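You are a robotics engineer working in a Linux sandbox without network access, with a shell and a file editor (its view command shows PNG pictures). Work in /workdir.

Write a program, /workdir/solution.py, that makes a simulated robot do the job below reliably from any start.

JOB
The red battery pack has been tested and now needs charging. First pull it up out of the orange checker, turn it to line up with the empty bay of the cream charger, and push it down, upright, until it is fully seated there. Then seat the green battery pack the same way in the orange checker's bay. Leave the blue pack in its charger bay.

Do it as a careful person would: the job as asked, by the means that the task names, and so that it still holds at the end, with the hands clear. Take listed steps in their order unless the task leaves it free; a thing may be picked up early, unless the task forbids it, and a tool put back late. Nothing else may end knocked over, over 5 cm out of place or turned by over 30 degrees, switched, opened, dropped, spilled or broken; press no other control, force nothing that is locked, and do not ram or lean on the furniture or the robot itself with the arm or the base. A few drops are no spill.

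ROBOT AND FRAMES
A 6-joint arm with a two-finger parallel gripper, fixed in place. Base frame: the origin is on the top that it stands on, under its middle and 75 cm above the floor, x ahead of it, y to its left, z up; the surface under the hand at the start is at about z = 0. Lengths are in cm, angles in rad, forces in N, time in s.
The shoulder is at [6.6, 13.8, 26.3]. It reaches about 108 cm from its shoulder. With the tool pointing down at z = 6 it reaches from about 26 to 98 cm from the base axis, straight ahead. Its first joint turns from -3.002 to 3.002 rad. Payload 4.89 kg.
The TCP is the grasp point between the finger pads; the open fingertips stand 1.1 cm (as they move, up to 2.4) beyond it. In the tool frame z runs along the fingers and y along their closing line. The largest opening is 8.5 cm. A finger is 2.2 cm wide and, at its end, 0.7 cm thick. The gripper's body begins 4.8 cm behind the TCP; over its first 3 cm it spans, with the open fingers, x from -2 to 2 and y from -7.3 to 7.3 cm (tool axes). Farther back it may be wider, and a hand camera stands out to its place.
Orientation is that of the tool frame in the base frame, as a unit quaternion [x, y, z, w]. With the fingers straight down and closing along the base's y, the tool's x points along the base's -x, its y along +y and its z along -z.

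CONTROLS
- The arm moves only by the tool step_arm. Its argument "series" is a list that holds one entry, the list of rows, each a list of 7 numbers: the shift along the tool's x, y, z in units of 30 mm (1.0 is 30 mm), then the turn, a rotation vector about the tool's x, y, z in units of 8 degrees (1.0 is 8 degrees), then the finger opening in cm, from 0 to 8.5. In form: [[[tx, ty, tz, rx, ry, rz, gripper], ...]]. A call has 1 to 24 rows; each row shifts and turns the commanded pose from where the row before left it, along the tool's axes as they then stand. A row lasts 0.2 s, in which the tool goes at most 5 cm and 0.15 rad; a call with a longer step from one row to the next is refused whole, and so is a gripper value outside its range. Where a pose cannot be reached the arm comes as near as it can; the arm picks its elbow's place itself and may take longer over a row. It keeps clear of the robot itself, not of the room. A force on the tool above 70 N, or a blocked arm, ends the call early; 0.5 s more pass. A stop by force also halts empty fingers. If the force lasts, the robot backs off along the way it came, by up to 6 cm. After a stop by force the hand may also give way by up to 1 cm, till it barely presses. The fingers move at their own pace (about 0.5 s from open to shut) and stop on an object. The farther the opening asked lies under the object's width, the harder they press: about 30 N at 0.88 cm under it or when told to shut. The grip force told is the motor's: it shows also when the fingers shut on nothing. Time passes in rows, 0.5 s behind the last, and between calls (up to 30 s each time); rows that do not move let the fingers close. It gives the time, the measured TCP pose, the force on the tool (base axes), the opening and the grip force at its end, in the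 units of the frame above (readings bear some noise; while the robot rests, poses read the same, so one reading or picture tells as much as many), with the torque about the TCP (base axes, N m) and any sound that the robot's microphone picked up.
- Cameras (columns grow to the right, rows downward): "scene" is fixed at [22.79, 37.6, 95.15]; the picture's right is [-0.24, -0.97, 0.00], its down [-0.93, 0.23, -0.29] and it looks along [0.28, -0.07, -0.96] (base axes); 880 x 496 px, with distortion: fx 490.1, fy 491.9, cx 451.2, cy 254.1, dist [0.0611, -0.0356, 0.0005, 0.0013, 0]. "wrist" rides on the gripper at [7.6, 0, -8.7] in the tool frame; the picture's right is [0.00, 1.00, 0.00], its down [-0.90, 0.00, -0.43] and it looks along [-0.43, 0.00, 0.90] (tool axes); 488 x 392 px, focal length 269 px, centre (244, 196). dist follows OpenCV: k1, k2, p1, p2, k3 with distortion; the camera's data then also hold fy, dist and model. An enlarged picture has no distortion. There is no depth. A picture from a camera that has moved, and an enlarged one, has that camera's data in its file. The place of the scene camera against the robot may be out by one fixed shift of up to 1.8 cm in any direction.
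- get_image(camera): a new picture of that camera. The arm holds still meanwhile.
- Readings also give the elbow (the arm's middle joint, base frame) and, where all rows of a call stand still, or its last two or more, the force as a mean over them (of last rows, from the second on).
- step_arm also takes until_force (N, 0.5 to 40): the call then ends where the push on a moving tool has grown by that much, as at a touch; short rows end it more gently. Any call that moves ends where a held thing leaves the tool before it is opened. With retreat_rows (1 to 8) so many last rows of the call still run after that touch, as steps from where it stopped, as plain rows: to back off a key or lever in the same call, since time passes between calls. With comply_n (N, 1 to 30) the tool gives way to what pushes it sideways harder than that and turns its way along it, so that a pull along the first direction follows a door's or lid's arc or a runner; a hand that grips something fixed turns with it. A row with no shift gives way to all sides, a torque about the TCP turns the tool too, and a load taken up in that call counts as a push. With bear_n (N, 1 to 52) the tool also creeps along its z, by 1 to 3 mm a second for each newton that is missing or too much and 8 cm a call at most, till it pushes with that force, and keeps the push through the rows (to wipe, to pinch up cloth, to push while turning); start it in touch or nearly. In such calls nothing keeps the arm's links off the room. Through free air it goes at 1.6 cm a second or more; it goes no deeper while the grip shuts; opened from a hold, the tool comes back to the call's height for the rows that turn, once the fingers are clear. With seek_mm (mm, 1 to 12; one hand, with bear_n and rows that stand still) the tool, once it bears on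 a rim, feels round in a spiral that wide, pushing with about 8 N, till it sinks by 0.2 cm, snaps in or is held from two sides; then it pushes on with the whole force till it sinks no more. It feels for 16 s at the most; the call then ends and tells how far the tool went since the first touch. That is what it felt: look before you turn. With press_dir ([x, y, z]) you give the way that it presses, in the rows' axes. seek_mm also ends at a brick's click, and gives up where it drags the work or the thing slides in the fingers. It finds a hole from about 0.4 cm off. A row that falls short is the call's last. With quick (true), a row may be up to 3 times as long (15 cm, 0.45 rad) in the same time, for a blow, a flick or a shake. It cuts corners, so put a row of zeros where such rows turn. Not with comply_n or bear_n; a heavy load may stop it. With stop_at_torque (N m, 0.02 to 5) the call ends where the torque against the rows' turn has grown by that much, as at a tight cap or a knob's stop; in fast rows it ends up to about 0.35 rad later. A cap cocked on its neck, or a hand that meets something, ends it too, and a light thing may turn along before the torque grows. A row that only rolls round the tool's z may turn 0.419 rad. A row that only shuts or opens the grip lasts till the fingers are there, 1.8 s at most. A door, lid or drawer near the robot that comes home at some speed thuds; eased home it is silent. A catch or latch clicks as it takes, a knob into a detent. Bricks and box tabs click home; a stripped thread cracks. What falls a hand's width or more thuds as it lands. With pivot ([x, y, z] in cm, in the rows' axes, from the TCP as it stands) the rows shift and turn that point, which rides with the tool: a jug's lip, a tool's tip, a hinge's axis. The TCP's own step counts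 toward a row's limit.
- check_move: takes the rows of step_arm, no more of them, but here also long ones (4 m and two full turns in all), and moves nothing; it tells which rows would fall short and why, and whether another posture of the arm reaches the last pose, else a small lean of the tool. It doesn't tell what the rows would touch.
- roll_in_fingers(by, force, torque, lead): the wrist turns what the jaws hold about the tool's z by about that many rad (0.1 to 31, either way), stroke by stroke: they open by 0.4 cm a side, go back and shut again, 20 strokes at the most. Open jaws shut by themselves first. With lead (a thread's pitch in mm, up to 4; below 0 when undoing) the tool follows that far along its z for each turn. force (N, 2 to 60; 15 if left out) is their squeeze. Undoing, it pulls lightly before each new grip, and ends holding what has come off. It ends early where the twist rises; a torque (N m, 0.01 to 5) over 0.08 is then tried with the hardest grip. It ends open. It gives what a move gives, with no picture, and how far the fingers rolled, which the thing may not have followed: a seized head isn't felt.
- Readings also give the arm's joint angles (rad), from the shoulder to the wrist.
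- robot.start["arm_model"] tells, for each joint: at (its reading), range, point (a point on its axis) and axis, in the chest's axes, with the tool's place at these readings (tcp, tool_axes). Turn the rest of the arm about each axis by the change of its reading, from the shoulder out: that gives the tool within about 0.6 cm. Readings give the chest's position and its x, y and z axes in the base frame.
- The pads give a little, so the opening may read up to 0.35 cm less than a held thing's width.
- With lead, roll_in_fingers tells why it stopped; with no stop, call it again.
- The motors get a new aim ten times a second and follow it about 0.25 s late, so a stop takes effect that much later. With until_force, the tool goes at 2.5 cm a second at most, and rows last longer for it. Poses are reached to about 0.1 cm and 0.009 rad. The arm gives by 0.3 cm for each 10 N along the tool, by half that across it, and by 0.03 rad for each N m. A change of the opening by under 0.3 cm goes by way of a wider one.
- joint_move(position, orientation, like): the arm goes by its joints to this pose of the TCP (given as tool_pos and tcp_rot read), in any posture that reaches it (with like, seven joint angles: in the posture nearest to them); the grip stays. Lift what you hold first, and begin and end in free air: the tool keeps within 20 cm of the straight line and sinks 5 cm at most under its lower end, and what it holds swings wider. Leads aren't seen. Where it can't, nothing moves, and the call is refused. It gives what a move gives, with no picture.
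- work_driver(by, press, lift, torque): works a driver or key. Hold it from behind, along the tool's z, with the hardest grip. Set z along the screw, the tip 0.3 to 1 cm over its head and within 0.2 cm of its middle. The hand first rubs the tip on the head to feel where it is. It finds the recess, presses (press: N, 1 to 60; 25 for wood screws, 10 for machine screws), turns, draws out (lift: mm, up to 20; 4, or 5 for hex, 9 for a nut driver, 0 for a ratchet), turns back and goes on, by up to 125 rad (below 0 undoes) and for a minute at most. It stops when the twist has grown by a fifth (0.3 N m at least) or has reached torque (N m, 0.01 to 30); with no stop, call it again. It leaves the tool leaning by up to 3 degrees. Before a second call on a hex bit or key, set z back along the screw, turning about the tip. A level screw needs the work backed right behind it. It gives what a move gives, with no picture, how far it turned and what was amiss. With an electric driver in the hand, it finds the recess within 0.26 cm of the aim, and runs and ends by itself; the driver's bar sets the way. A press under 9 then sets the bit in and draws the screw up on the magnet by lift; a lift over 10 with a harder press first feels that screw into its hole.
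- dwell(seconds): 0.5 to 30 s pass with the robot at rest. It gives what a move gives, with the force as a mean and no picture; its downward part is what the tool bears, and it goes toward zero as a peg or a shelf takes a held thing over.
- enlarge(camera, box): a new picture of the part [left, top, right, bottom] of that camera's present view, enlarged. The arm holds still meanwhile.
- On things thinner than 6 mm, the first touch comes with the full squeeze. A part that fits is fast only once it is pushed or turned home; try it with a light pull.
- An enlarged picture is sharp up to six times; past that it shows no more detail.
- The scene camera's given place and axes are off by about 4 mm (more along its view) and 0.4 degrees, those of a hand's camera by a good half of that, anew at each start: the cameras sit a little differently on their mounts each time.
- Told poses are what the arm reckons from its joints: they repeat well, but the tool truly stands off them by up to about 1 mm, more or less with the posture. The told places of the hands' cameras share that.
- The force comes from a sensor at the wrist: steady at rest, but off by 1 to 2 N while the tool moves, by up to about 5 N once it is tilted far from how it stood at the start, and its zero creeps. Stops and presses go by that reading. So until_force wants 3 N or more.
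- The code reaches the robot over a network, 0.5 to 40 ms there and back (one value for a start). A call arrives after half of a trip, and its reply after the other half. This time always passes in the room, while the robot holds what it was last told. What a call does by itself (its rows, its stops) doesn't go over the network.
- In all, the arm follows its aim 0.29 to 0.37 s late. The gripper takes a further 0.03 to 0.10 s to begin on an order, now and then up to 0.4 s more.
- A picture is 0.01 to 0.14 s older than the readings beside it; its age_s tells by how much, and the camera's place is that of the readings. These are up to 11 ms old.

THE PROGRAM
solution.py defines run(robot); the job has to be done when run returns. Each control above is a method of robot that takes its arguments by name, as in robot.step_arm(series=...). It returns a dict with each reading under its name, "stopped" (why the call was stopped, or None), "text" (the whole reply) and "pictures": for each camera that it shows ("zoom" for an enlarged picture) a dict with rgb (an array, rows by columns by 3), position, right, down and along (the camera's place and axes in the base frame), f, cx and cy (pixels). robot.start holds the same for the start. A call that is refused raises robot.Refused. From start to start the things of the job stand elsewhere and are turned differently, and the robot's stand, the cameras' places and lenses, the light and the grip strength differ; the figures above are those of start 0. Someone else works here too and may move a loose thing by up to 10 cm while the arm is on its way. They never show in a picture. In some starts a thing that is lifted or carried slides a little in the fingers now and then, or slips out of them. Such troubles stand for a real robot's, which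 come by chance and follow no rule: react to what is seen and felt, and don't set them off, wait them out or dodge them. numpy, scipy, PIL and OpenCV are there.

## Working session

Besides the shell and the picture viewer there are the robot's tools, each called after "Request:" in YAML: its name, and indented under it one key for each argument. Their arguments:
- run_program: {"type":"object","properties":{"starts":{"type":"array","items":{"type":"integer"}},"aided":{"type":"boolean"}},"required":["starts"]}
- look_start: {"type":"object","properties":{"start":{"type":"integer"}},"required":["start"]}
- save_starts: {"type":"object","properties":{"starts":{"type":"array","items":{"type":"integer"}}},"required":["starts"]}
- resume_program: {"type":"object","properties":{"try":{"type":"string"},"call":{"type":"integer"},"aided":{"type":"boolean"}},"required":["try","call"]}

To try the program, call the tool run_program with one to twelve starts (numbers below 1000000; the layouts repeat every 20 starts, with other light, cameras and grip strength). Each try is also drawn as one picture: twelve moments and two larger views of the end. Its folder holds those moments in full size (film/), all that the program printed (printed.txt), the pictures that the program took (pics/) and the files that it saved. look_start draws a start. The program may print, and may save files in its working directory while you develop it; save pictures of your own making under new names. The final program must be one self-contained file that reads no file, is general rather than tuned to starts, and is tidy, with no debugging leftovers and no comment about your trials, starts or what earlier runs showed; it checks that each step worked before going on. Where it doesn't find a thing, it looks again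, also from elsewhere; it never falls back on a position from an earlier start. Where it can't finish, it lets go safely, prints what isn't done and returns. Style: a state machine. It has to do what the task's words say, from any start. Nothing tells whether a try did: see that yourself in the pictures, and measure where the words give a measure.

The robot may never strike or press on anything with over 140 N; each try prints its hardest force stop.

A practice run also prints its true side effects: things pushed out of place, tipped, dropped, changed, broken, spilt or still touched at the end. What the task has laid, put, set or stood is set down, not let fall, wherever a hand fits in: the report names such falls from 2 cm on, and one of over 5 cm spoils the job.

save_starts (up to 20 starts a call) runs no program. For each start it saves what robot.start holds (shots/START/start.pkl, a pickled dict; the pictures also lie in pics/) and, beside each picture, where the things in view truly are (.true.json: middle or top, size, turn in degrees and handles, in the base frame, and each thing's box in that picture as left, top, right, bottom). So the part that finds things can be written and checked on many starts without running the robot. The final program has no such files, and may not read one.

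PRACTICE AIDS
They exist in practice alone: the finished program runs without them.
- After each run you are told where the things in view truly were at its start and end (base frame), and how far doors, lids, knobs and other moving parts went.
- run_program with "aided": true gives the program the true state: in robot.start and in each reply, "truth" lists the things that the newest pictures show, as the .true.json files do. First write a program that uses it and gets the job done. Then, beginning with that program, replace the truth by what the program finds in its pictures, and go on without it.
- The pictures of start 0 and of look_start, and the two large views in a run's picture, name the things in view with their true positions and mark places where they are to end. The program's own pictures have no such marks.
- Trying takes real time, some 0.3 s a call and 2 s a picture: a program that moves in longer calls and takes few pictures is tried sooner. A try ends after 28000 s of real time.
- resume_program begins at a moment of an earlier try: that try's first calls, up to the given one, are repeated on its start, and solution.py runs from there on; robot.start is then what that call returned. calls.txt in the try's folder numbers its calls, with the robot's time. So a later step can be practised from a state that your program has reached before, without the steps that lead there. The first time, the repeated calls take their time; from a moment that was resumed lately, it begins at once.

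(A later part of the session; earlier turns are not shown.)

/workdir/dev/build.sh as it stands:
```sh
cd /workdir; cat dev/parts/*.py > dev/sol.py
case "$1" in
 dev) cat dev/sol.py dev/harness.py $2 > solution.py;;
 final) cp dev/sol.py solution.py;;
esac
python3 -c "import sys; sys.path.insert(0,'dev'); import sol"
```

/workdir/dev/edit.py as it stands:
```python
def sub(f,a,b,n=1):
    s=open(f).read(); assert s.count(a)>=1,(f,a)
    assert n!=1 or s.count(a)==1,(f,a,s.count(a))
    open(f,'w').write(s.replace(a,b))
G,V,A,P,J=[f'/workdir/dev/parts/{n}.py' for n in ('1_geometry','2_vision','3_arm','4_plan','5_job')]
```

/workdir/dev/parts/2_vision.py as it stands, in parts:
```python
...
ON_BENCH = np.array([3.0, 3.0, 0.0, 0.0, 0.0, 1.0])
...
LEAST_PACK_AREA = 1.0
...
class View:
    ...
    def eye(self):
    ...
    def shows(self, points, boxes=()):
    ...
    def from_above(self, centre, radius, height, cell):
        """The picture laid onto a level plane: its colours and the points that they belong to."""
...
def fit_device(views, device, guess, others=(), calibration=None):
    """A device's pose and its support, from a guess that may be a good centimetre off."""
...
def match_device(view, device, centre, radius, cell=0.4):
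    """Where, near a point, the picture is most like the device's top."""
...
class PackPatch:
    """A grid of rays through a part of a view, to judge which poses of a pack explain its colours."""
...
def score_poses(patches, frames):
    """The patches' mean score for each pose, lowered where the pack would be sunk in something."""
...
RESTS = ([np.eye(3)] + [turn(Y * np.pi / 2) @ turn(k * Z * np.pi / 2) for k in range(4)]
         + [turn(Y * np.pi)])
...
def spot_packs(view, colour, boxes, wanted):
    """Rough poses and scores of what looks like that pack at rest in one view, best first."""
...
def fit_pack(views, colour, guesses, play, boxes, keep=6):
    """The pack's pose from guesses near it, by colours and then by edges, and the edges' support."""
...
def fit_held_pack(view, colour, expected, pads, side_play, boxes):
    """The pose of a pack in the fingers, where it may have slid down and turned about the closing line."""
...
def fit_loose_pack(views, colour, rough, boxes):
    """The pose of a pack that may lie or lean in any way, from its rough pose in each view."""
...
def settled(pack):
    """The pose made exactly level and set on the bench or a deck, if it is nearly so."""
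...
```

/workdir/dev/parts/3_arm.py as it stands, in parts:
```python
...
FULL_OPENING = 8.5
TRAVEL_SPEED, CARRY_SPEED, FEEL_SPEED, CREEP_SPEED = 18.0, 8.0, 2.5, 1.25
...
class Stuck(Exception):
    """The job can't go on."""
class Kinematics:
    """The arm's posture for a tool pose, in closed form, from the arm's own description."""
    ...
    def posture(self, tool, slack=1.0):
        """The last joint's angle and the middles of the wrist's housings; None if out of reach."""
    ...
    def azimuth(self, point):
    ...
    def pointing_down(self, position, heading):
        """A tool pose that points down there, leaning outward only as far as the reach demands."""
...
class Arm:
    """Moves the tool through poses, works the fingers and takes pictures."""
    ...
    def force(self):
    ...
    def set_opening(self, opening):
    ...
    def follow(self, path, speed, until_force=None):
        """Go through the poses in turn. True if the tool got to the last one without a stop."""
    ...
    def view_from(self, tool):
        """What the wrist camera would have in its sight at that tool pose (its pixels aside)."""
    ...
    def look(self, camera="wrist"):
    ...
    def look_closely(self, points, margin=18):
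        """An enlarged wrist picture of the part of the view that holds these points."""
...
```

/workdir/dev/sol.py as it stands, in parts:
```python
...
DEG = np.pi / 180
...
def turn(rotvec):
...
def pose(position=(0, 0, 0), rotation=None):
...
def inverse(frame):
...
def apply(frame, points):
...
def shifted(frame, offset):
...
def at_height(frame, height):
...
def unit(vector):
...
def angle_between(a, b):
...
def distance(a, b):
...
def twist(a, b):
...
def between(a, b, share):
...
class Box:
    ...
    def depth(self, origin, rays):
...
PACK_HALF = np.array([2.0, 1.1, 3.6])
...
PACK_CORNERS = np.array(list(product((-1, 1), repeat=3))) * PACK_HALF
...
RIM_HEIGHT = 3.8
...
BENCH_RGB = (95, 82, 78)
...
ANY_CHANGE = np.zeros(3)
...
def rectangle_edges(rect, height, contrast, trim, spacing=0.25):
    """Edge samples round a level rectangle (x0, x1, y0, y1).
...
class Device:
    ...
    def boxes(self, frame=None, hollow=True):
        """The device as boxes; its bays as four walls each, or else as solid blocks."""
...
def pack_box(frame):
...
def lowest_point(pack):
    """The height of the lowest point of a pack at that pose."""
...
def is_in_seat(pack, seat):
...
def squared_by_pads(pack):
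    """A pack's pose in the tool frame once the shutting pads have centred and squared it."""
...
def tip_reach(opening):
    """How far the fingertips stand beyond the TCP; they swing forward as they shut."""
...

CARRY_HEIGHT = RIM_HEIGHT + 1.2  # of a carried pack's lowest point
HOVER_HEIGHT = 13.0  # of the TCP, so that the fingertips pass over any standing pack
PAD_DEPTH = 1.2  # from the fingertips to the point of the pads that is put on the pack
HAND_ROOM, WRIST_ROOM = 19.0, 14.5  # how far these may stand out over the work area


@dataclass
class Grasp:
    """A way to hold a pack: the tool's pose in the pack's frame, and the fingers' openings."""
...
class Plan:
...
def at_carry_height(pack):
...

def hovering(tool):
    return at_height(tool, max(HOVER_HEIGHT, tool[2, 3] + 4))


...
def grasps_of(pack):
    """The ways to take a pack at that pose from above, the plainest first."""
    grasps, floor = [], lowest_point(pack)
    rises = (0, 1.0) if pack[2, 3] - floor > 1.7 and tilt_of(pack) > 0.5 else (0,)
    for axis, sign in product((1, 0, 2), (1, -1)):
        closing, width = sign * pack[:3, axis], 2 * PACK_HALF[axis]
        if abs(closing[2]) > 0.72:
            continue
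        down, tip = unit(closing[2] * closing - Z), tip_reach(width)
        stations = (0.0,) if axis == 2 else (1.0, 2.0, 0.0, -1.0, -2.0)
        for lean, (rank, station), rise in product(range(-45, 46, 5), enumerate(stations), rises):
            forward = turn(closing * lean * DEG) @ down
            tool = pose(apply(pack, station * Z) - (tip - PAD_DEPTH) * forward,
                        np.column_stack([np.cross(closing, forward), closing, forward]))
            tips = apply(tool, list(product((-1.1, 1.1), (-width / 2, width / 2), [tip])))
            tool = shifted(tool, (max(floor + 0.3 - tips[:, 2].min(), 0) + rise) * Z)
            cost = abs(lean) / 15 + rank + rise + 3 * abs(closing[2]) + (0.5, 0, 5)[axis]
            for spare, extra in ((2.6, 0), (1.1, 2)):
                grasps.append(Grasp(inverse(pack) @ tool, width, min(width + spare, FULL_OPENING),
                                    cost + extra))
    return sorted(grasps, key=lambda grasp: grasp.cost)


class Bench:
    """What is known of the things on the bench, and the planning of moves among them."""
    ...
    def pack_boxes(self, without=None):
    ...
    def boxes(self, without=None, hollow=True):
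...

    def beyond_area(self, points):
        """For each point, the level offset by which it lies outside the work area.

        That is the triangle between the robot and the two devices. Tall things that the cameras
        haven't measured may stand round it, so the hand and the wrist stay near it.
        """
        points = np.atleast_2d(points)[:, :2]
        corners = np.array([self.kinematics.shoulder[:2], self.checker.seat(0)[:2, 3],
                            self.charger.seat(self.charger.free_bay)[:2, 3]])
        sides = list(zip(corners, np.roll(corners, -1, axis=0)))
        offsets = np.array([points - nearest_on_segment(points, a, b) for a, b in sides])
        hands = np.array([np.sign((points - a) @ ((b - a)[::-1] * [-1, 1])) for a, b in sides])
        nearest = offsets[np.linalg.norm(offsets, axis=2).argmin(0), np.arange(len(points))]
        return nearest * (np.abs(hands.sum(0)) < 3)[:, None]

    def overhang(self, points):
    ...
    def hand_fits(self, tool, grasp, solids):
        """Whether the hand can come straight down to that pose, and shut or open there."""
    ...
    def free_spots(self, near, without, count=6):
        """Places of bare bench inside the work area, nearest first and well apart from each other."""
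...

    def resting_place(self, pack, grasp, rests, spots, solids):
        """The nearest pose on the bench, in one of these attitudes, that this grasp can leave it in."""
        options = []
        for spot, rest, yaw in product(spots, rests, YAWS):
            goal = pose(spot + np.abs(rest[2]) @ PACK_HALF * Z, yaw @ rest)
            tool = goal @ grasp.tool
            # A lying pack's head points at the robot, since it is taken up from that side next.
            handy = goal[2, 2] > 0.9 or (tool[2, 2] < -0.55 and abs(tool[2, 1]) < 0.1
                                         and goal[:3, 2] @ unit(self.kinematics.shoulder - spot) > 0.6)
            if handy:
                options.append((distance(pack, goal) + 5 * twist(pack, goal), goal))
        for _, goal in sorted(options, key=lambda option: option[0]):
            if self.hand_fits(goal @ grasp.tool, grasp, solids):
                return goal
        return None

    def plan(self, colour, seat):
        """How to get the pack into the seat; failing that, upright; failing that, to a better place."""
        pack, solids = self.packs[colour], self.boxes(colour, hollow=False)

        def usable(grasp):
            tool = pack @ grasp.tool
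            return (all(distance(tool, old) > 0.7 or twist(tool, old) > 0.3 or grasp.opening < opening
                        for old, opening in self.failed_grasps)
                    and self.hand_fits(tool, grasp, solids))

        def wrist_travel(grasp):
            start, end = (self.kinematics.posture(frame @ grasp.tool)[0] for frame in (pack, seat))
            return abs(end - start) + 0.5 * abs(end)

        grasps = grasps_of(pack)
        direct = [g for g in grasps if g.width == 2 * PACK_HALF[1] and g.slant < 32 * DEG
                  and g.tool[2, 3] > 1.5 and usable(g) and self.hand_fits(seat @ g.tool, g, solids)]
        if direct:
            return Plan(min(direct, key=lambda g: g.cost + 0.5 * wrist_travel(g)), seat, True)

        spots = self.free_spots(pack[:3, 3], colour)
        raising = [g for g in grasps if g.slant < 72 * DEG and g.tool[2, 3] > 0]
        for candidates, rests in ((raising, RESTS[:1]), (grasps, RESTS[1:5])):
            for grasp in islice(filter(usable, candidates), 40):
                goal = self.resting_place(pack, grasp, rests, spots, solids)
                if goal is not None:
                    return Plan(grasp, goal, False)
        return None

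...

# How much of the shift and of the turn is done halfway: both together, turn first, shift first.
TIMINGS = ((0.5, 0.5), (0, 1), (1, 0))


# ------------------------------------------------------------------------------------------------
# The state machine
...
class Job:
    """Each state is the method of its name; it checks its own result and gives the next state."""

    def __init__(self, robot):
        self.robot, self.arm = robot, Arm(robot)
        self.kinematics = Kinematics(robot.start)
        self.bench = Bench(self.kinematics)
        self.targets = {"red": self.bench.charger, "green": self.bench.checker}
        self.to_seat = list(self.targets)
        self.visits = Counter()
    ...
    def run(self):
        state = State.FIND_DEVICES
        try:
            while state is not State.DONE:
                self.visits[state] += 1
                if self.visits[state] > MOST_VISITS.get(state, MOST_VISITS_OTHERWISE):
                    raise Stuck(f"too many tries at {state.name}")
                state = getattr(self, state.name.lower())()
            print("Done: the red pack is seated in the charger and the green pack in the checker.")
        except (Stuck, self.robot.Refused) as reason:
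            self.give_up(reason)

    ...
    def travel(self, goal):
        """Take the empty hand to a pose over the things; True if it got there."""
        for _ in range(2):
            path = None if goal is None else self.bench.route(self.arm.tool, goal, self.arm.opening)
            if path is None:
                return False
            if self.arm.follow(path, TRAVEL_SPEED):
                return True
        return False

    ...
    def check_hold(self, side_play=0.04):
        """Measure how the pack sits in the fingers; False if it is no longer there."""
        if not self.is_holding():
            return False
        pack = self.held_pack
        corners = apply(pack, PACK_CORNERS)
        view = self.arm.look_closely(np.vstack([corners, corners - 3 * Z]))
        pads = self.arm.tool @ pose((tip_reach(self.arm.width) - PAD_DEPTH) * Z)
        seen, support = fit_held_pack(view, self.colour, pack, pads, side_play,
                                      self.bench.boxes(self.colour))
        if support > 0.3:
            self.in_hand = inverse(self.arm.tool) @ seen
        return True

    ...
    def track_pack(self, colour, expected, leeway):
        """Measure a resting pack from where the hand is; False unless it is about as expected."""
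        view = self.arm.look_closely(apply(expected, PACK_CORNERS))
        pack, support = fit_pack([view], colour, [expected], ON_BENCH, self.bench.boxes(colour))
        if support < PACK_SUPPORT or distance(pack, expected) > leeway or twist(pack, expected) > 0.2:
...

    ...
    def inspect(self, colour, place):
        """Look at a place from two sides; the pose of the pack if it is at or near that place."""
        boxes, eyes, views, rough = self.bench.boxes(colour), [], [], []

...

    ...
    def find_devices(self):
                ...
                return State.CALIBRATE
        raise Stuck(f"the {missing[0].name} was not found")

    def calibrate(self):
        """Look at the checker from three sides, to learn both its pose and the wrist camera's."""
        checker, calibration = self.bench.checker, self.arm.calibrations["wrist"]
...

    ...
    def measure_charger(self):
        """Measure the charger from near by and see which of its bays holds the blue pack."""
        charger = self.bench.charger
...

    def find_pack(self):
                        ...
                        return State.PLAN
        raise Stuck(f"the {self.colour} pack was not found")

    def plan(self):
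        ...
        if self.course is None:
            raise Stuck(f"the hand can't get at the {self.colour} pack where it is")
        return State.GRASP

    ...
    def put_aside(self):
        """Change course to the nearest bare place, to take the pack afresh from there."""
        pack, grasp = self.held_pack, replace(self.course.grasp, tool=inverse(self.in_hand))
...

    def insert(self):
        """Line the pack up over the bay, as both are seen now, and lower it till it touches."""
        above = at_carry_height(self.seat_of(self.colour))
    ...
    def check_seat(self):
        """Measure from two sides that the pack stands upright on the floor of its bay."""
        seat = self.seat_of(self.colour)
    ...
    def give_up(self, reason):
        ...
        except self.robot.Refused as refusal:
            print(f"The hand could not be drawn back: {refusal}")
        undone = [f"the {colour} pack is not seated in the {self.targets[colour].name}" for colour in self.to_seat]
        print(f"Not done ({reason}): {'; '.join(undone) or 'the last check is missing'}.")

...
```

```bash
cd /workdir; cat > dev/parts/5_job.py <<'EOF'

# ------------------------------------------------------------------------------------------------
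# The state machine
# ------------------------------------------------------------------------------------------------

SURVEY_HEIGHT, INSPECT_HEIGHT, INSPECT_BACK = 27.0, 15.0, 6.0
# Where to look from for a pack: ahead of and beside its likely place, and the hand's bearing.
VANTAGES = ((-14, 0, 0), (0, 0, 90), (-28, 0, 90), (-28, 0, -90), (0, 0, -90), (5, -15, 0),
            (5, 15, 0))
DEVICE_SUPPORT, PACK_SUPPORT = 0.65, 0.5  # the share of a model's edges that has to be seen
LEAST_HOLD = 2.0  # how far a pack should reach in between the pads to be carried off
TOUCH_FORCE, SEAT_FORCE, PULL_FORCE = 5.0, 10.0, 25.0
SEAT_TOLERANCE = 0.9
SEAT_OFFSETS = ((0, 0), (0, 0), (0.25, 0), (-0.25, 0), (0, 0.25), (0, -0.25), (0.5, 0), (-0.5, 0))


class State(Enum):
    FIND_DEVICES = auto()
    CALIBRATE = auto()
    MEASURE_CHARGER = auto()
    SURVEY = auto()
    FIND_PACK = auto()
    PLAN = auto()
    GRASP = auto()
    LIFT = auto()
    CARRY = auto()
    INSERT = auto()
    PRESS = auto()
    CHECK_SEAT = auto()
    PUT_ASIDE = auto()
    SET_DOWN = auto()
    RECOVER = auto()
    FINAL_CHECK = auto()
    DONE = auto()


MOST_VISITS = {State.FIND_DEVICES: 4, State.PLAN: 50, State.CHECK_SEAT: 8, State.PUT_ASIDE: 6,
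               State.FINAL_CHECK: 3}
MOST_VISITS_OTHERWISE = 200


class Job:
    """Each state is the method of its name; it checks its own result and gives the next state."""

    def __init__(self, robot):
        self.robot, self.arm = robot, Arm(robot)
        self.kinematics = Kinematics(robot.start)
        self.bench = Bench(self.kinematics)
        self.targets = {"red": self.bench.charger, "green": self.bench.checker}
        self.to_seat = list(self.targets)
        self.visits = Counter()
        self.course = None  # the plan that is being carried out
        self.in_hand = None  # the held pack's pose in the tool frame
        self.misses = 0  # how often the held pack has failed to go into its bay

    def run(self):
        state = State.FIND_DEVICES
        try:
            while state is not State.DONE:
                self.visits[state] += 1
                if self.visits[state] > MOST_VISITS.get(state, MOST_VISITS_OTHERWISE):
                    raise Stuck(f"too many tries at {state.name}")
                state = getattr(self, state.name.lower())()
            print("Done: the red pack is seated in the charger and the green pack in the checker.")
        except (Stuck, self.robot.Refused) as reason:
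            self.give_up(reason)

    @property
    def colour(self):
        return self.to_seat[0]

    @property
    def held_pack(self):
        return self.arm.tool @ self.in_hand

    def seat_of(self, colour):
        return self.targets[colour].seat(self.targets[colour].free_bay)

    # Moving

    def over(self, point, height, bearing, back=0.0):
        """A tool pose over a point, drawn back to the camera's side and kept near the work area."""
        heading = self.kinematics.azimuth(point) + bearing * DEG
        point = point - back * turn(heading * Z) @ X
        outside = self.bench.beyond_area(point)[0]
        position = point[:2] - unit(outside) * max(np.linalg.norm(outside) - 7, 0)
        return self.kinematics.pointing_down([*position, height], heading)

    def travel(self, goal):
        """Take the empty hand to a pose over the things; True if it got there."""
        for _ in range(2):
            path = None if goal is None else self.bench.route(self.arm.tool, goal, self.arm.opening)
            if path is None:
                return False
            if self.arm.follow(path, TRAVEL_SPEED):
                return True
        return False

    def rise(self):
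        tool = self.arm.tool
        if tool[2, 3] < HOVER_HEIGHT - 0.3:
            self.arm.follow([at_height(tool, HOVER_HEIGHT)], CARRY_SPEED)

    def move_pack(self, goals, speed, until_force=None):
        return self.arm.follow([goal @ inverse(self.in_hand) for goal in goals], speed, until_force)

    def let_go(self):
        """Open just as wide as there is room for, draw the hand up and then open it fully."""
        opening = self.course.grasp.opening
        if self.arm.opening == 0:
            opening = max(opening, self.arm.width + 0.8)
        self.arm.set_opening(opening)
        if self.arm.width < self.arm.opening - 0.4:
            self.arm.set_opening(opening)
        self.in_hand = None
        self.rise()
        self.arm.set_opening(FULL_OPENING)

    def release(self):
        self.bench.packs[self.colour] = self.held_pack
        self.let_go()

    # Sensing

    def is_holding(self):
        return abs(self.arm.width - self.course.grasp.width) < 0.5

    def hold_depth(self):
        return tip_reach(self.arm.width) - apply(self.in_hand, PACK_CORNERS)[:, 2].min()

    def check_hold(self, side_play=0.05):
        """Measure how the pack sits in the fingers; False if it is no longer there."""
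        if not self.is_holding():
            return False
        pack = self.held_pack
        corners = apply(pack, PACK_CORNERS)
        view = self.arm.look_closely(np.vstack([corners, corners - 3 * Z]))
        pads = self.arm.tool @ pose((tip_reach(self.arm.width) - PAD_DEPTH) * Z)
        seen, support = fit_held_pack(view, self.colour, pack, pads, side_play,
                                      self.bench.boxes(self.colour))
        if support > 0.3:
            self.in_hand = inverse(self.arm.tool) @ seen
        return True

    def overview(self):
        """A whole wrist picture. Devices that it shows to have been moved are followed."""
        view = self.arm.look()
        self.bench.overviews.append(view)
        for device in self.bench.devices:
            self.follow_device(device, view, self.bench.pack_boxes(), least_move=0.6)
        return view

    def follow_device(self, device, view, others, least_move=0.0):
        """Seek a device round its last place in a wide view; True if it was found."""
        frame, support = fit_device([view], device, device.frame, others)
        if support < 0.8:
            rough = match_device(view, device, device.frame[:3, 3], 14)
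            frame, support = fit_device([view], device, rough, others)
        edges = device.edges(apply(inverse(frame), view.eye))
        found = support >= 0.8 and view.shows(apply(frame, edges[:, 0]), others).mean() > 0.5
        if found and distance(frame, device.frame) + 5 * twist(frame, device.frame) > least_move:
            self.bench.move_device(device, frame)
        return found

    def look_at_device(self, device):
        hx, hy = device.half
        corners = list(product((-hx, hx), (-hy, hy), (0, RIM_HEIGHT)))
        return self.arm.look_closely(apply(device.frame, corners))

    def track_device(self, device):
        """Measure a device's pose closely from where the hand is; True if that worked."""
        others = self.bench.pack_boxes()
        if self.in_hand is not None:
            others = self.bench.pack_boxes(self.colour) + [pack_box(self.held_pack)]
        frame, support = fit_device([self.look_at_device(device)], device, device.frame, others)
        if support < DEVICE_SUPPORT:
            return self.follow_device(device, self.arm.look(), others)
        self.bench.move_device(device, frame)
        return True

    def track_pack(self, colour, expected, leeway):
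        """Measure a resting pack from where the hand is; False unless it is about as expected."""
        view = self.arm.look_closely(apply(expected, PACK_CORNERS))
        pack, support = fit_pack([view], colour, [expected], ON_BENCH, self.bench.boxes(colour))
        if support < PACK_SUPPORT or distance(pack, expected) > leeway or twist(pack, expected) > 0.2:
            return False
        self.bench.packs[colour] = pack
        return True

    def sightings(self, view, colour, centre, radius, least_score=0.0):
        """Rough poses of what may be that pack, within a radius of a point and near the work area."""
        def wanted(point):
            return np.linalg.norm((point - centre)[:2]) < radius and self.bench.overhang(point) < 32

        found = spot_packs(view, colour, self.bench.boxes(colour), wanted)
        return [pack for pack, score in found if score > least_score]

    def search(self, colour):
        """Yield places where the pack may be: its last one, then those seen from various vantages."""
        centre = self.bench.checker.frame[:3, 3]
        if colour in self.bench.packs:
            centre = self.bench.packs.pop(colour)[:3, 3]
            yield centre
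        outward = turn(self.kinematics.azimuth(centre) * Z)
        for radius, least_score in ((48, 2 * LEAST_PACK_AREA), (80, 0.0)):
            for ahead, aside, bearing in VANTAGES:
                point = centre + outward @ [ahead, aside, 0]
                if self.travel(self.over(point, SURVEY_HEIGHT, bearing)):
                    seen = self.sightings(self.overview(), colour, centre, radius, least_score)
                    yield from sorted((pack[:3, 3] for pack in seen[:2]),
                                      key=lambda place: np.linalg.norm(place - centre))
            seen = self.sightings(self.arm.look("scene"), colour, centre, radius, least_score)
            yield from (pack[:3, 3] for pack in seen)

    def inspect(self, colour, place):
        """Look at a place from two sides; the pose of the pack if it is at or near that place."""
        eyes, views, rough = [], [], []

        def worth(tool):
            view = self.arm.view_from(tool)
            around = place + np.array(list(product((-3, 0, 3), (-3, 0, 3), (0, 2))))
            in_sight = view.shows(around, self.bench.boxes(colour)).mean()
            apart = min((angle_between(view.eye - place, eye - place) for eye in eyes), default=0)
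            return in_sight + 4 * min(apart, 0.7) - 0.1 * twist(tool, self.arm.tool)

        for _ in range(4):
            tools = [self.over(place, INSPECT_HEIGHT, bearing, INSPECT_BACK)
                     for bearing in range(-150, 151, 30)]
            if not self.travel(max((t for t in tools if t is not None), key=worth, default=None)):
                return None
            overview = self.overview()
            eyes.append(overview.eye)
            seen = self.sightings(overview, colour, place, 15)
            if not seen:
                if len(eyes) > len(views) + 1:
                    return None
                continue
            if np.linalg.norm((seen[0][:3, 3] - place)[:2]) > 5:
                eyes, views, rough = eyes[-1:], [], []
            place = seen[0][:3, 3]
            views.append(self.arm.look_closely(place + 4.5 * np.vstack([np.eye(3), -np.eye(3)])))
            rough.append(seen[0])
            if len(views) > 1:
                pack, support = fit_loose_pack(views, colour, rough, self.bench.boxes(colour))
                if support > PACK_SUPPORT + 0.15 * (len(views) == 2):
                    return pack
        return None

    def locate(self, colour):
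        """Search for a pack and measure its pose; True if it was found."""
        tried = []
        for place in self.search(colour):
            if sum(np.linalg.norm((place - old)[:2]) < 4 for old in tried) < 2:
                tried.append(place)
                pack = self.inspect(colour, place)
                if pack is not None:
                    self.bench.packs[colour] = settled(pack)
                    return True
        return False

    # States

    def find_devices(self):
        """Find both devices with the scene camera, swinging the arm out of its way if need be."""
        home, shoulder = self.arm.tool, pose(self.kinematics.shoulder)
        swings = (0, 25) if self.visits[State.FIND_DEVICES] == 1 else (25, 0)
        missing = [self.bench.checker, self.bench.charger]
        for angle in swings + (50,):
            aside = shoulder @ pose(rotation=turn(angle * DEG * Z)) @ inverse(shoulder) @ home
            if distance(aside, self.arm.tool) > 1 and not self.travel(aside):
                continue
            view = self.arm.look("scene")
            for device in list(missing):
                rough = match_device(view, device, shoulder[:3, 3], 105)
                frame, support = fit_device([view], device, rough)
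                if support > DEVICE_SUPPORT:
                    device.frame = frame
                    missing.remove(device)
            if not missing:
                return State.CALIBRATE
        raise Stuck(f"the {missing[0].name} was not found")

    def calibrate(self):
        """Look at the checker from three sides, to learn both its pose and the wrist camera's."""
        checker, calibration = self.bench.checker, self.arm.calibrations["wrist"]
        if not self.travel(self.over(checker.frame[:3, 3], SURVEY_HEIGHT, -90)):
            return State.FIND_DEVICES
        view = self.arm.look()
        wood, points = view.from_above(checker.frame[:3, 3], 14, 0.0, 0.5)
        gains = calibration.gains * BENCH_RGB / np.median(wood[view.shows(points)], axis=0)
        calibration.gains = gains / gains.mean()
        self.bench.packs["red"] = checker.seat(0)
        if not self.track_device(checker):
            return State.FIND_DEVICES
        views = [self.look_at_device(checker) for bearing in (-90, 0, 90)
                 if self.travel(self.over(checker.frame[:3, 3], HOVER_HEIGHT, bearing))]
        frame, support = fit_device(views, checker, checker.frame, self.bench.pack_boxes(),
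                                    calibration)
        if len(views) < 2 or support < 0.8:
            calibration.mount = pose()
            return State.FIND_DEVICES
        self.bench.move_device(checker, frame)
        return State.MEASURE_CHARGER

    def measure_charger(self):
        """Measure the charger from near by and see which of its bays holds the blue pack."""
        charger = self.bench.charger
        for bearing in (0, -60, 60):
            vantage = self.over(charger.frame[:3, 3], INSPECT_HEIGHT, bearing, INSPECT_BACK / 2)
            if not (self.travel(vantage) and self.track_device(charger)):
                continue
            view, seats = self.overview(), [charger.seat(bay) for bay in (0, 1)]
            patch = PackPatch(view, "blue", between(*seats, 0.5)[:3, 3], 9, charger.boxes(), 100)
            blue = score_poses([patch], seats)
            if np.ptp(blue) > 3 * LEAST_PACK_AREA:
                charger.free_bay = int(blue.argmin())
                self.bench.packs["blue"] = seats[blue.argmax()]
                return State.SURVEY
        return State.FIND_DEVICES

    def survey(self):
        """Find the pack that waits for its turn, so that the hand and its load keep clear of it."""
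        for colour in self.to_seat[1:]:
            self.locate(colour)
        return State.FIND_PACK

    def find_pack(self):
        if not self.locate(self.colour):
            raise Stuck(f"the {self.colour} pack was not found")
        return State.PLAN

    def plan(self):
        self.course = self.bench.plan(self.colour, self.seat_of(self.colour))
        if self.course is None:
            raise Stuck(f"the hand can't get at the {self.colour} pack where it is")
        return State.GRASP

    def grasp(self):
        """Come down round the pack and grip it, seeing before and after that it hasn't been moved."""
        grasp, packs, colour = self.course.grasp, self.bench.packs, self.colour
        self.arm.opening = grasp.opening
        if self.travel(hovering(packs[colour] @ grasp.tool)):
            if not self.track_pack(colour, packs[colour], leeway=1.0):
                return State.RECOVER
            tool = packs[colour] @ grasp.tool
            if self.arm.follow([hovering(tool), tool], FEEL_SPEED, TOUCH_FORCE):
                if not self.track_pack(colour, packs[colour], leeway=0.6):
                    return State.RECOVER
                self.arm.set_opening(0)
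                if self.is_holding():
                    self.in_hand = squared_by_pads(inverse(self.arm.tool) @ packs[colour])
                    self.misses = 0
                    in_seat = is_in_seat(self.held_pack, self.seat_of(colour))
                    return State.PRESS if in_seat else State.LIFT
        self.bench.failed_grasps.append((packs[colour] @ grasp.tool, grasp.opening))
        return State.RECOVER

    def lift(self):
        """Pull the pack straight up till it clears the bays; take it afresh if it stays behind."""
        source = self.bench.packs[self.colour]
        self.move_pack([at_carry_height(self.held_pack)], FEEL_SPEED, PULL_FORCE)
        snagged = self.arm.force[2] < -PULL_FORCE / 2 or bool(self.arm.reading["stopped"])
        if not self.check_hold():
            return State.RECOVER
        if distance(self.held_pack, source) < 2 and (snagged or self.hold_depth() < LEAST_HOLD):
            self.course = Plan(self.course.grasp, at_height(self.held_pack, source[2, 3]), False)
            return State.SET_DOWN
        return State.LIFT if hangs_low(self.held_pack) else State.CARRY

    def carry(self):
        """Take the pack one leg on toward its goal, turning it on the way, and check the hold."""
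        goal = self.seat_of(self.colour) if self.course.into_bay else self.course.goal
        start, goal = self.arm.tool, at_carry_height(goal)
        leg = self.bench.next_leg(self.colour, start, self.in_hand, goal, self.course)
        if leg is None:
            return State.PUT_ASIDE
        self.arm.follow(leg, CARRY_SPEED)
        tipped = angle_between(start[2, :3], self.arm.tool[2, :3]) > 0.3
        if not self.check_hold(side_play=0.5 if tipped else 0.05):
            return State.RECOVER
        if distance(at_height(self.held_pack, goal[2, 3]), goal) < 0.7 and twist(self.held_pack, goal) < 0.15:
            return State.INSERT if self.course.into_bay else State.SET_DOWN
        return State.LIFT if hangs_low(self.held_pack) else State.CARRY

    def insert(self):
        """Line the pack up over the bay, as both are seen now, and lower it till it touches."""
        if self.misses >= len(SEAT_OFFSETS):
            return State.PUT_ASIDE
        offset, device = pose([*SEAT_OFFSETS[self.misses], 0]), self.targets[self.colour]
        self.misses += 1
        if not self.track_device(device):
            self.move_pack([shifted(self.held_pack, 4 * Z)], CARRY_SPEED)
            self.track_device(device)
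            return State.CARRY
        seat = self.seat_of(self.colour) @ offset
        above = at_height(seat, self.held_pack[2, 3])
        if distance(self.held_pack, above) > 1.3:
            return State.LIFT
        self.move_pack([above, shifted(seat, -1.4 * Z)], CREEP_SPEED, TOUCH_FORCE)
        if not self.check_hold():
            return State.RECOVER
        return State.PRESS if self.held_pack[2, 3] < seat[2, 3] + SEAT_TOLERANCE else State.LIFT

    def press(self):
        """Push down in small steps till the bay's floor pushes back firmly, then let go."""
        unloaded = min(self.arm.force[2], 1.0)
        for _ in range(6):
            self.arm.follow([shifted(self.arm.tool, -0.55 * Z)], CREEP_SPEED)
            if not self.is_holding():
                return State.RECOVER
            if self.arm.force[2] - unloaded > SEAT_FORCE:
                self.release()
                return State.CHECK_SEAT
        return State.RECOVER

    def check_seat(self):
        """Measure from two sides that the pack stands upright on the floor of its bay."""
        pack = self.inspect(self.colour, self.seat_of(self.colour)[:3, 3])
        seat = self.seat_of(self.colour)
        if pack is not None and is_in_seat(pack, seat) and pack[2, 3] < seat[2, 3] + 0.3:
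            self.bench.packs[self.to_seat.pop(0)] = seat
        return State.FIND_PACK if self.to_seat else State.FINAL_CHECK

    def put_aside(self):
        """Change course to the nearest bare place, to take the pack afresh from there."""
        pack, grasp = self.held_pack, replace(self.course.grasp, tool=inverse(self.in_hand))
        spots = self.bench.free_spots(pack[:3, 3], self.colour)
        goal = self.bench.resting_place(self.colour, pack, grasp, RESTS[:5], spots)
        if goal is None:
            self.course = Plan(grasp, shifted(pack, -lowest_point(pack) * Z), False)
            return State.SET_DOWN
        self.course = Plan(grasp, goal, False)
        return State.CARRY

    def set_down(self):
        """Lower the pack till something bears it, and let go."""
        goal = self.course.goal
        self.move_pack([at_height(goal, self.held_pack[2, 3]), shifted(goal, -1.5 * Z)],
                       CREEP_SPEED, TOUCH_FORCE)
        self.release()
        return State.FIND_PACK

    def recover(self):
        """After a lost or missed pack: set down what the fingers still pinch, and look anew."""
        packs, lost = self.bench.packs, self.in_hand is not None
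        if lost:
            print(f"The {self.colour} pack slipped from the grip; looking for it.")
            packs[self.colour] = at_height(self.held_pack, PACK_HALF[2])
            if self.arm.width > 0.5:
                self.move_pack([shifted(self.held_pack, -lowest_point(self.held_pack) * Z)],
                               CREEP_SPEED, TOUCH_FORCE)
        self.let_go()
        if lost and any(distance(packs[self.colour], packs[other]) < 16
                        for other in self.to_seat[1:] if other in packs):
            return State.SURVEY
        return State.FIND_PACK

    def final_check(self):
        """See that both packs are still in their bays, and leave the hand well clear of them."""
        for colour, device in self.targets.items():
            for bearing in (0, -60, 60):
                vantage = self.over(self.seat_of(colour)[:3, 3], INSPECT_HEIGHT, bearing, INSPECT_BACK)
                if (self.travel(vantage) and self.track_device(device)
                        and self.track_pack(colour, self.seat_of(colour), leeway=0.7)):
                    break
            else:
                self.to_seat.append(colour)
        if self.to_seat:
            return State.FIND_PACK
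        self.travel(self.over(self.bench.checker.frame[:3, 3], SURVEY_HEIGHT, 0))
        return State.DONE

    def give_up(self, reason):
        """Set down whatever is held, draw the hand back and say what isn't done."""
        try:
            state = State.PUT_ASIDE
            for _ in range(10):
                if self.in_hand is not None:
                    state = getattr(self, state.name.lower())()
            if self.in_hand is not None:
                self.recover()
            self.rise()
        except self.robot.Refused as refusal:
            print(f"The hand could not be drawn back: {refusal}")
        undone = [f"the {colour} pack is not seated in the {self.targets[colour].name}"
                  for colour in self.to_seat]
        print(f"Not done ({reason}): {'; '.join(undone) or 'the last check is missing'}.")


def run(robot):
    Job(robot).run()
EOF
python3 - <<'EOF'
import sys; sys.path.insert(0,'/workdir/dev')
from edit import *
sub(P,"CARRY_HEIGHT = RIM_HEIGHT + 1.2","CARRY_HEIGHT = RIM_HEIGHT + 1.0")
sub(P,'''

# How much of the shift and of the turn is done halfway: both together, turn first, shift first.
TIMINGS = ((0.5, 0.5), (0, 1), (1, 0))
''','''
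''')
sub(P,'''over the work area

''','''over the work area
# How much of the shift and of the turn is done halfway: both together, turn first, shift first.
TIMINGS = ((0.5, 0.5), (0, 1), (1, 0))

''')
sub(P,'''def hovering(tool):''','''def hangs_low(pack):
    return lowest_point(pack) < CARRY_HEIGHT - 0.4


def hovering(tool):''')
sub(P,"(1.0, 2.0, 0.0, -1.0, -2.0)","(0.4, 1.2, 2.2, -1.0, -2.2)")
sub(P,"g.tool[2, 3] > 1.5 and","g.tool[2, 3] > 1.2 and")
sub(P,'''    def beyond_area(self''','''    def move_device(self, device, frame):
        """Take in a device's new pose; the packs in its bays go with it."""
        for colour, pack in self.packs.items():
            if any(distance(pack, device.seat(bay)) < 1 for bay in range(len(device.bays))):
                self.packs[colour] = frame @ inverse(device.frame) @ pack
        device.frame = frame

    def beyond_area(self''')
sub(P,'''    def resting_place(self, pack, grasp, rests, spots, solids):
        """The nearest pose on the bench, in one of these attitudes, that this grasp can leave it in."""
        options = []
''','''    def resting_place(self, colour, pack, grasp, rests, spots):
        """The nearest pose on the bench, in one of these rests, that this grasp can leave it in."""
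        options, solids = [], self.boxes(colour, hollow=False)
''')
sub(P,"self.resting_place(pack, grasp, rests, spots, solids)","self.resting_place(colour, pack, grasp, rests, spots)")
sub(P,'''            tool = pack @ grasp.tool
            return (all(distance(tool, old) > 0.7 or twist(tool, old) > 0.3 or grasp.opening < opening
                        for old, opening in self.failed_grasps)
                    and self.hand_fits(tool, grasp, solids))
''','''            tool = pack @ grasp.tool
            return not self.has_failed(tool, grasp.opening) and self.hand_fits(tool, grasp, solids)
''')
sub(P,'''    def plan(self, colour, seat):''','''    def has_failed(self, tool, opening):
        """Whether a grasp has already failed with the fingertips at about the same places."""
        tips = pose(tip_reach(opening) * Z)
        return any(distance(tool @ tips, old @ tips) < 0.9 and abs(tool[:3, 1] @ old[:3, 1]) > 0.95
                   and abs(opening - old_opening) < 0.3 for old, old_opening in self.failed_grasps)

    def plan(self, colour, seat):''')
s=open(P).read().rstrip('\n')+'''

    def level_under(self, pack, colour):
        """The height of the highest thing that a pack would come down on if it slid."""
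        outline = [apply(pack, rectangle_edges((-1.55, 1.55, -0.65, 0.65), z, ANY_CHANGE, 0)[:, 0])
                   for z in (-3.15, 0, 3.15)]
        above = np.vstack(outline) * [1, 1, 0] + HOVER_HEIGHT * Z
        drop = min(box.depth(above, -Z).min() for box in self.boxes(colour))
        return max(HOVER_HEIGHT - drop, 0)

    def way_in(self, colour, pack, goal, in_hand):
        """The pose beside a bay from which a pack comes over it without passing a control."""
        others = [frame for name, frame in self.packs.items() if name != colour]

        def cost(stop):
            return (distance(stop, pack) + 50 * any(distance(stop, other) < 7.5 for other in others)
                    + 100 * (self.kinematics.posture(stop @ inverse(in_hand)) is None))

        return min((goal @ pose(offset) for offset in (6.5 * X, -6.5 * X, 5.0 * Y)), key=cost)

    def next_leg(self, colour, tool, in_hand, goal, plan):
        """The tool's path with a held pack, up to where the hold has to be checked again.

        The devices slide at less than the wrist can feel, and a pack that has slid down unseen
        would shove them. So a leg ends as soon as the pack has come over something higher.
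        """
        pack, to_tool, stop = tool @ in_hand, inverse(in_hand), goal
        if plan.into_bay and (distance(pack, goal) > 5 or twist(pack, goal) > 0.3):
            stop = self.way_in(colour, pack, goal, in_hand)
        route = self.route(tool, stop @ to_tool, plan.grasp.width, colour, in_hand)
        if route is None:
            return None
        corners, path = [tool, *route, goal @ to_tool], []
        for a, b in zip(corners, corners[1:]):
            count = int((distance(a, b) + 3 * twist(a, b)) / 0.3) + 1
            path += [between(a, b, (k + 1) / count) for k in range(count)]
        lowest = self.level_under(pack, colour)
        for index, waypoint in enumerate(path):
            level = self.level_under(waypoint @ in_hand, colour)
            if level > lowest + 0.5:
                return path[:index + 4]
            lowest = min(lowest, level)
        return path

'''
open(P,'w').write(s)
EOF
sh dev/build.sh dev; grep -n "def follow" -A22 dev/parts/3_arm.py | head -5
```

```text
97:    def follow(self, path, speed, until_force=None):
98-        """Go through the poses in turn. True if the tool got to the last one without a stop."""
99-        options = {"until_force": until_force} if until_force else {}
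100-        stride, ahead = speed * ROW_TIME, list(path)
101-        while ahead:
```

```bash
cd /workdir; python3 - <<'EOF'
import sys; sys.path.insert(0,'/workdir/dev')
from edit import *
sub(J,'''        self.move_pack([at_carry_height(self.held_pack)], FEEL_SPEED, PULL_FORCE)
        snagged = self.arm.force[2] < -PULL_FORCE / 2 or bool(self.arm.reading["stopped"])
''','''        snagged = not self.move_pack([at_carry_height(self.held_pack)], FEEL_SPEED, PULL_FORCE)
''')
EOF
sh dev/build.sh dev; cat > dev/b.sh <<'EOF'
python3 /workdir/dev/brief.py "$@" | sed -e 's/ w2.\(2\|19\|21\) / /g; s/#[0-9]*([0-9]*r) w[468]\.[5-9][0-9]* Fz[-0-9.]* //g; s/the force on the tool c\?/touch/g; s/the held thing left th.\?/LEFT/g; s/ Fz[-0-9.]*//g; s/bay=True w=2.2 open=4.8/BAY/; s/|GRASP f[^ ]*:\(0\.[7-9].\|1.00\) f[^ ]*:\(0\.[7-9].\|1.00\)/|Gok/'
EOF
rm -rf runs/006_* runs/009_*
```

```text
(no output)
```

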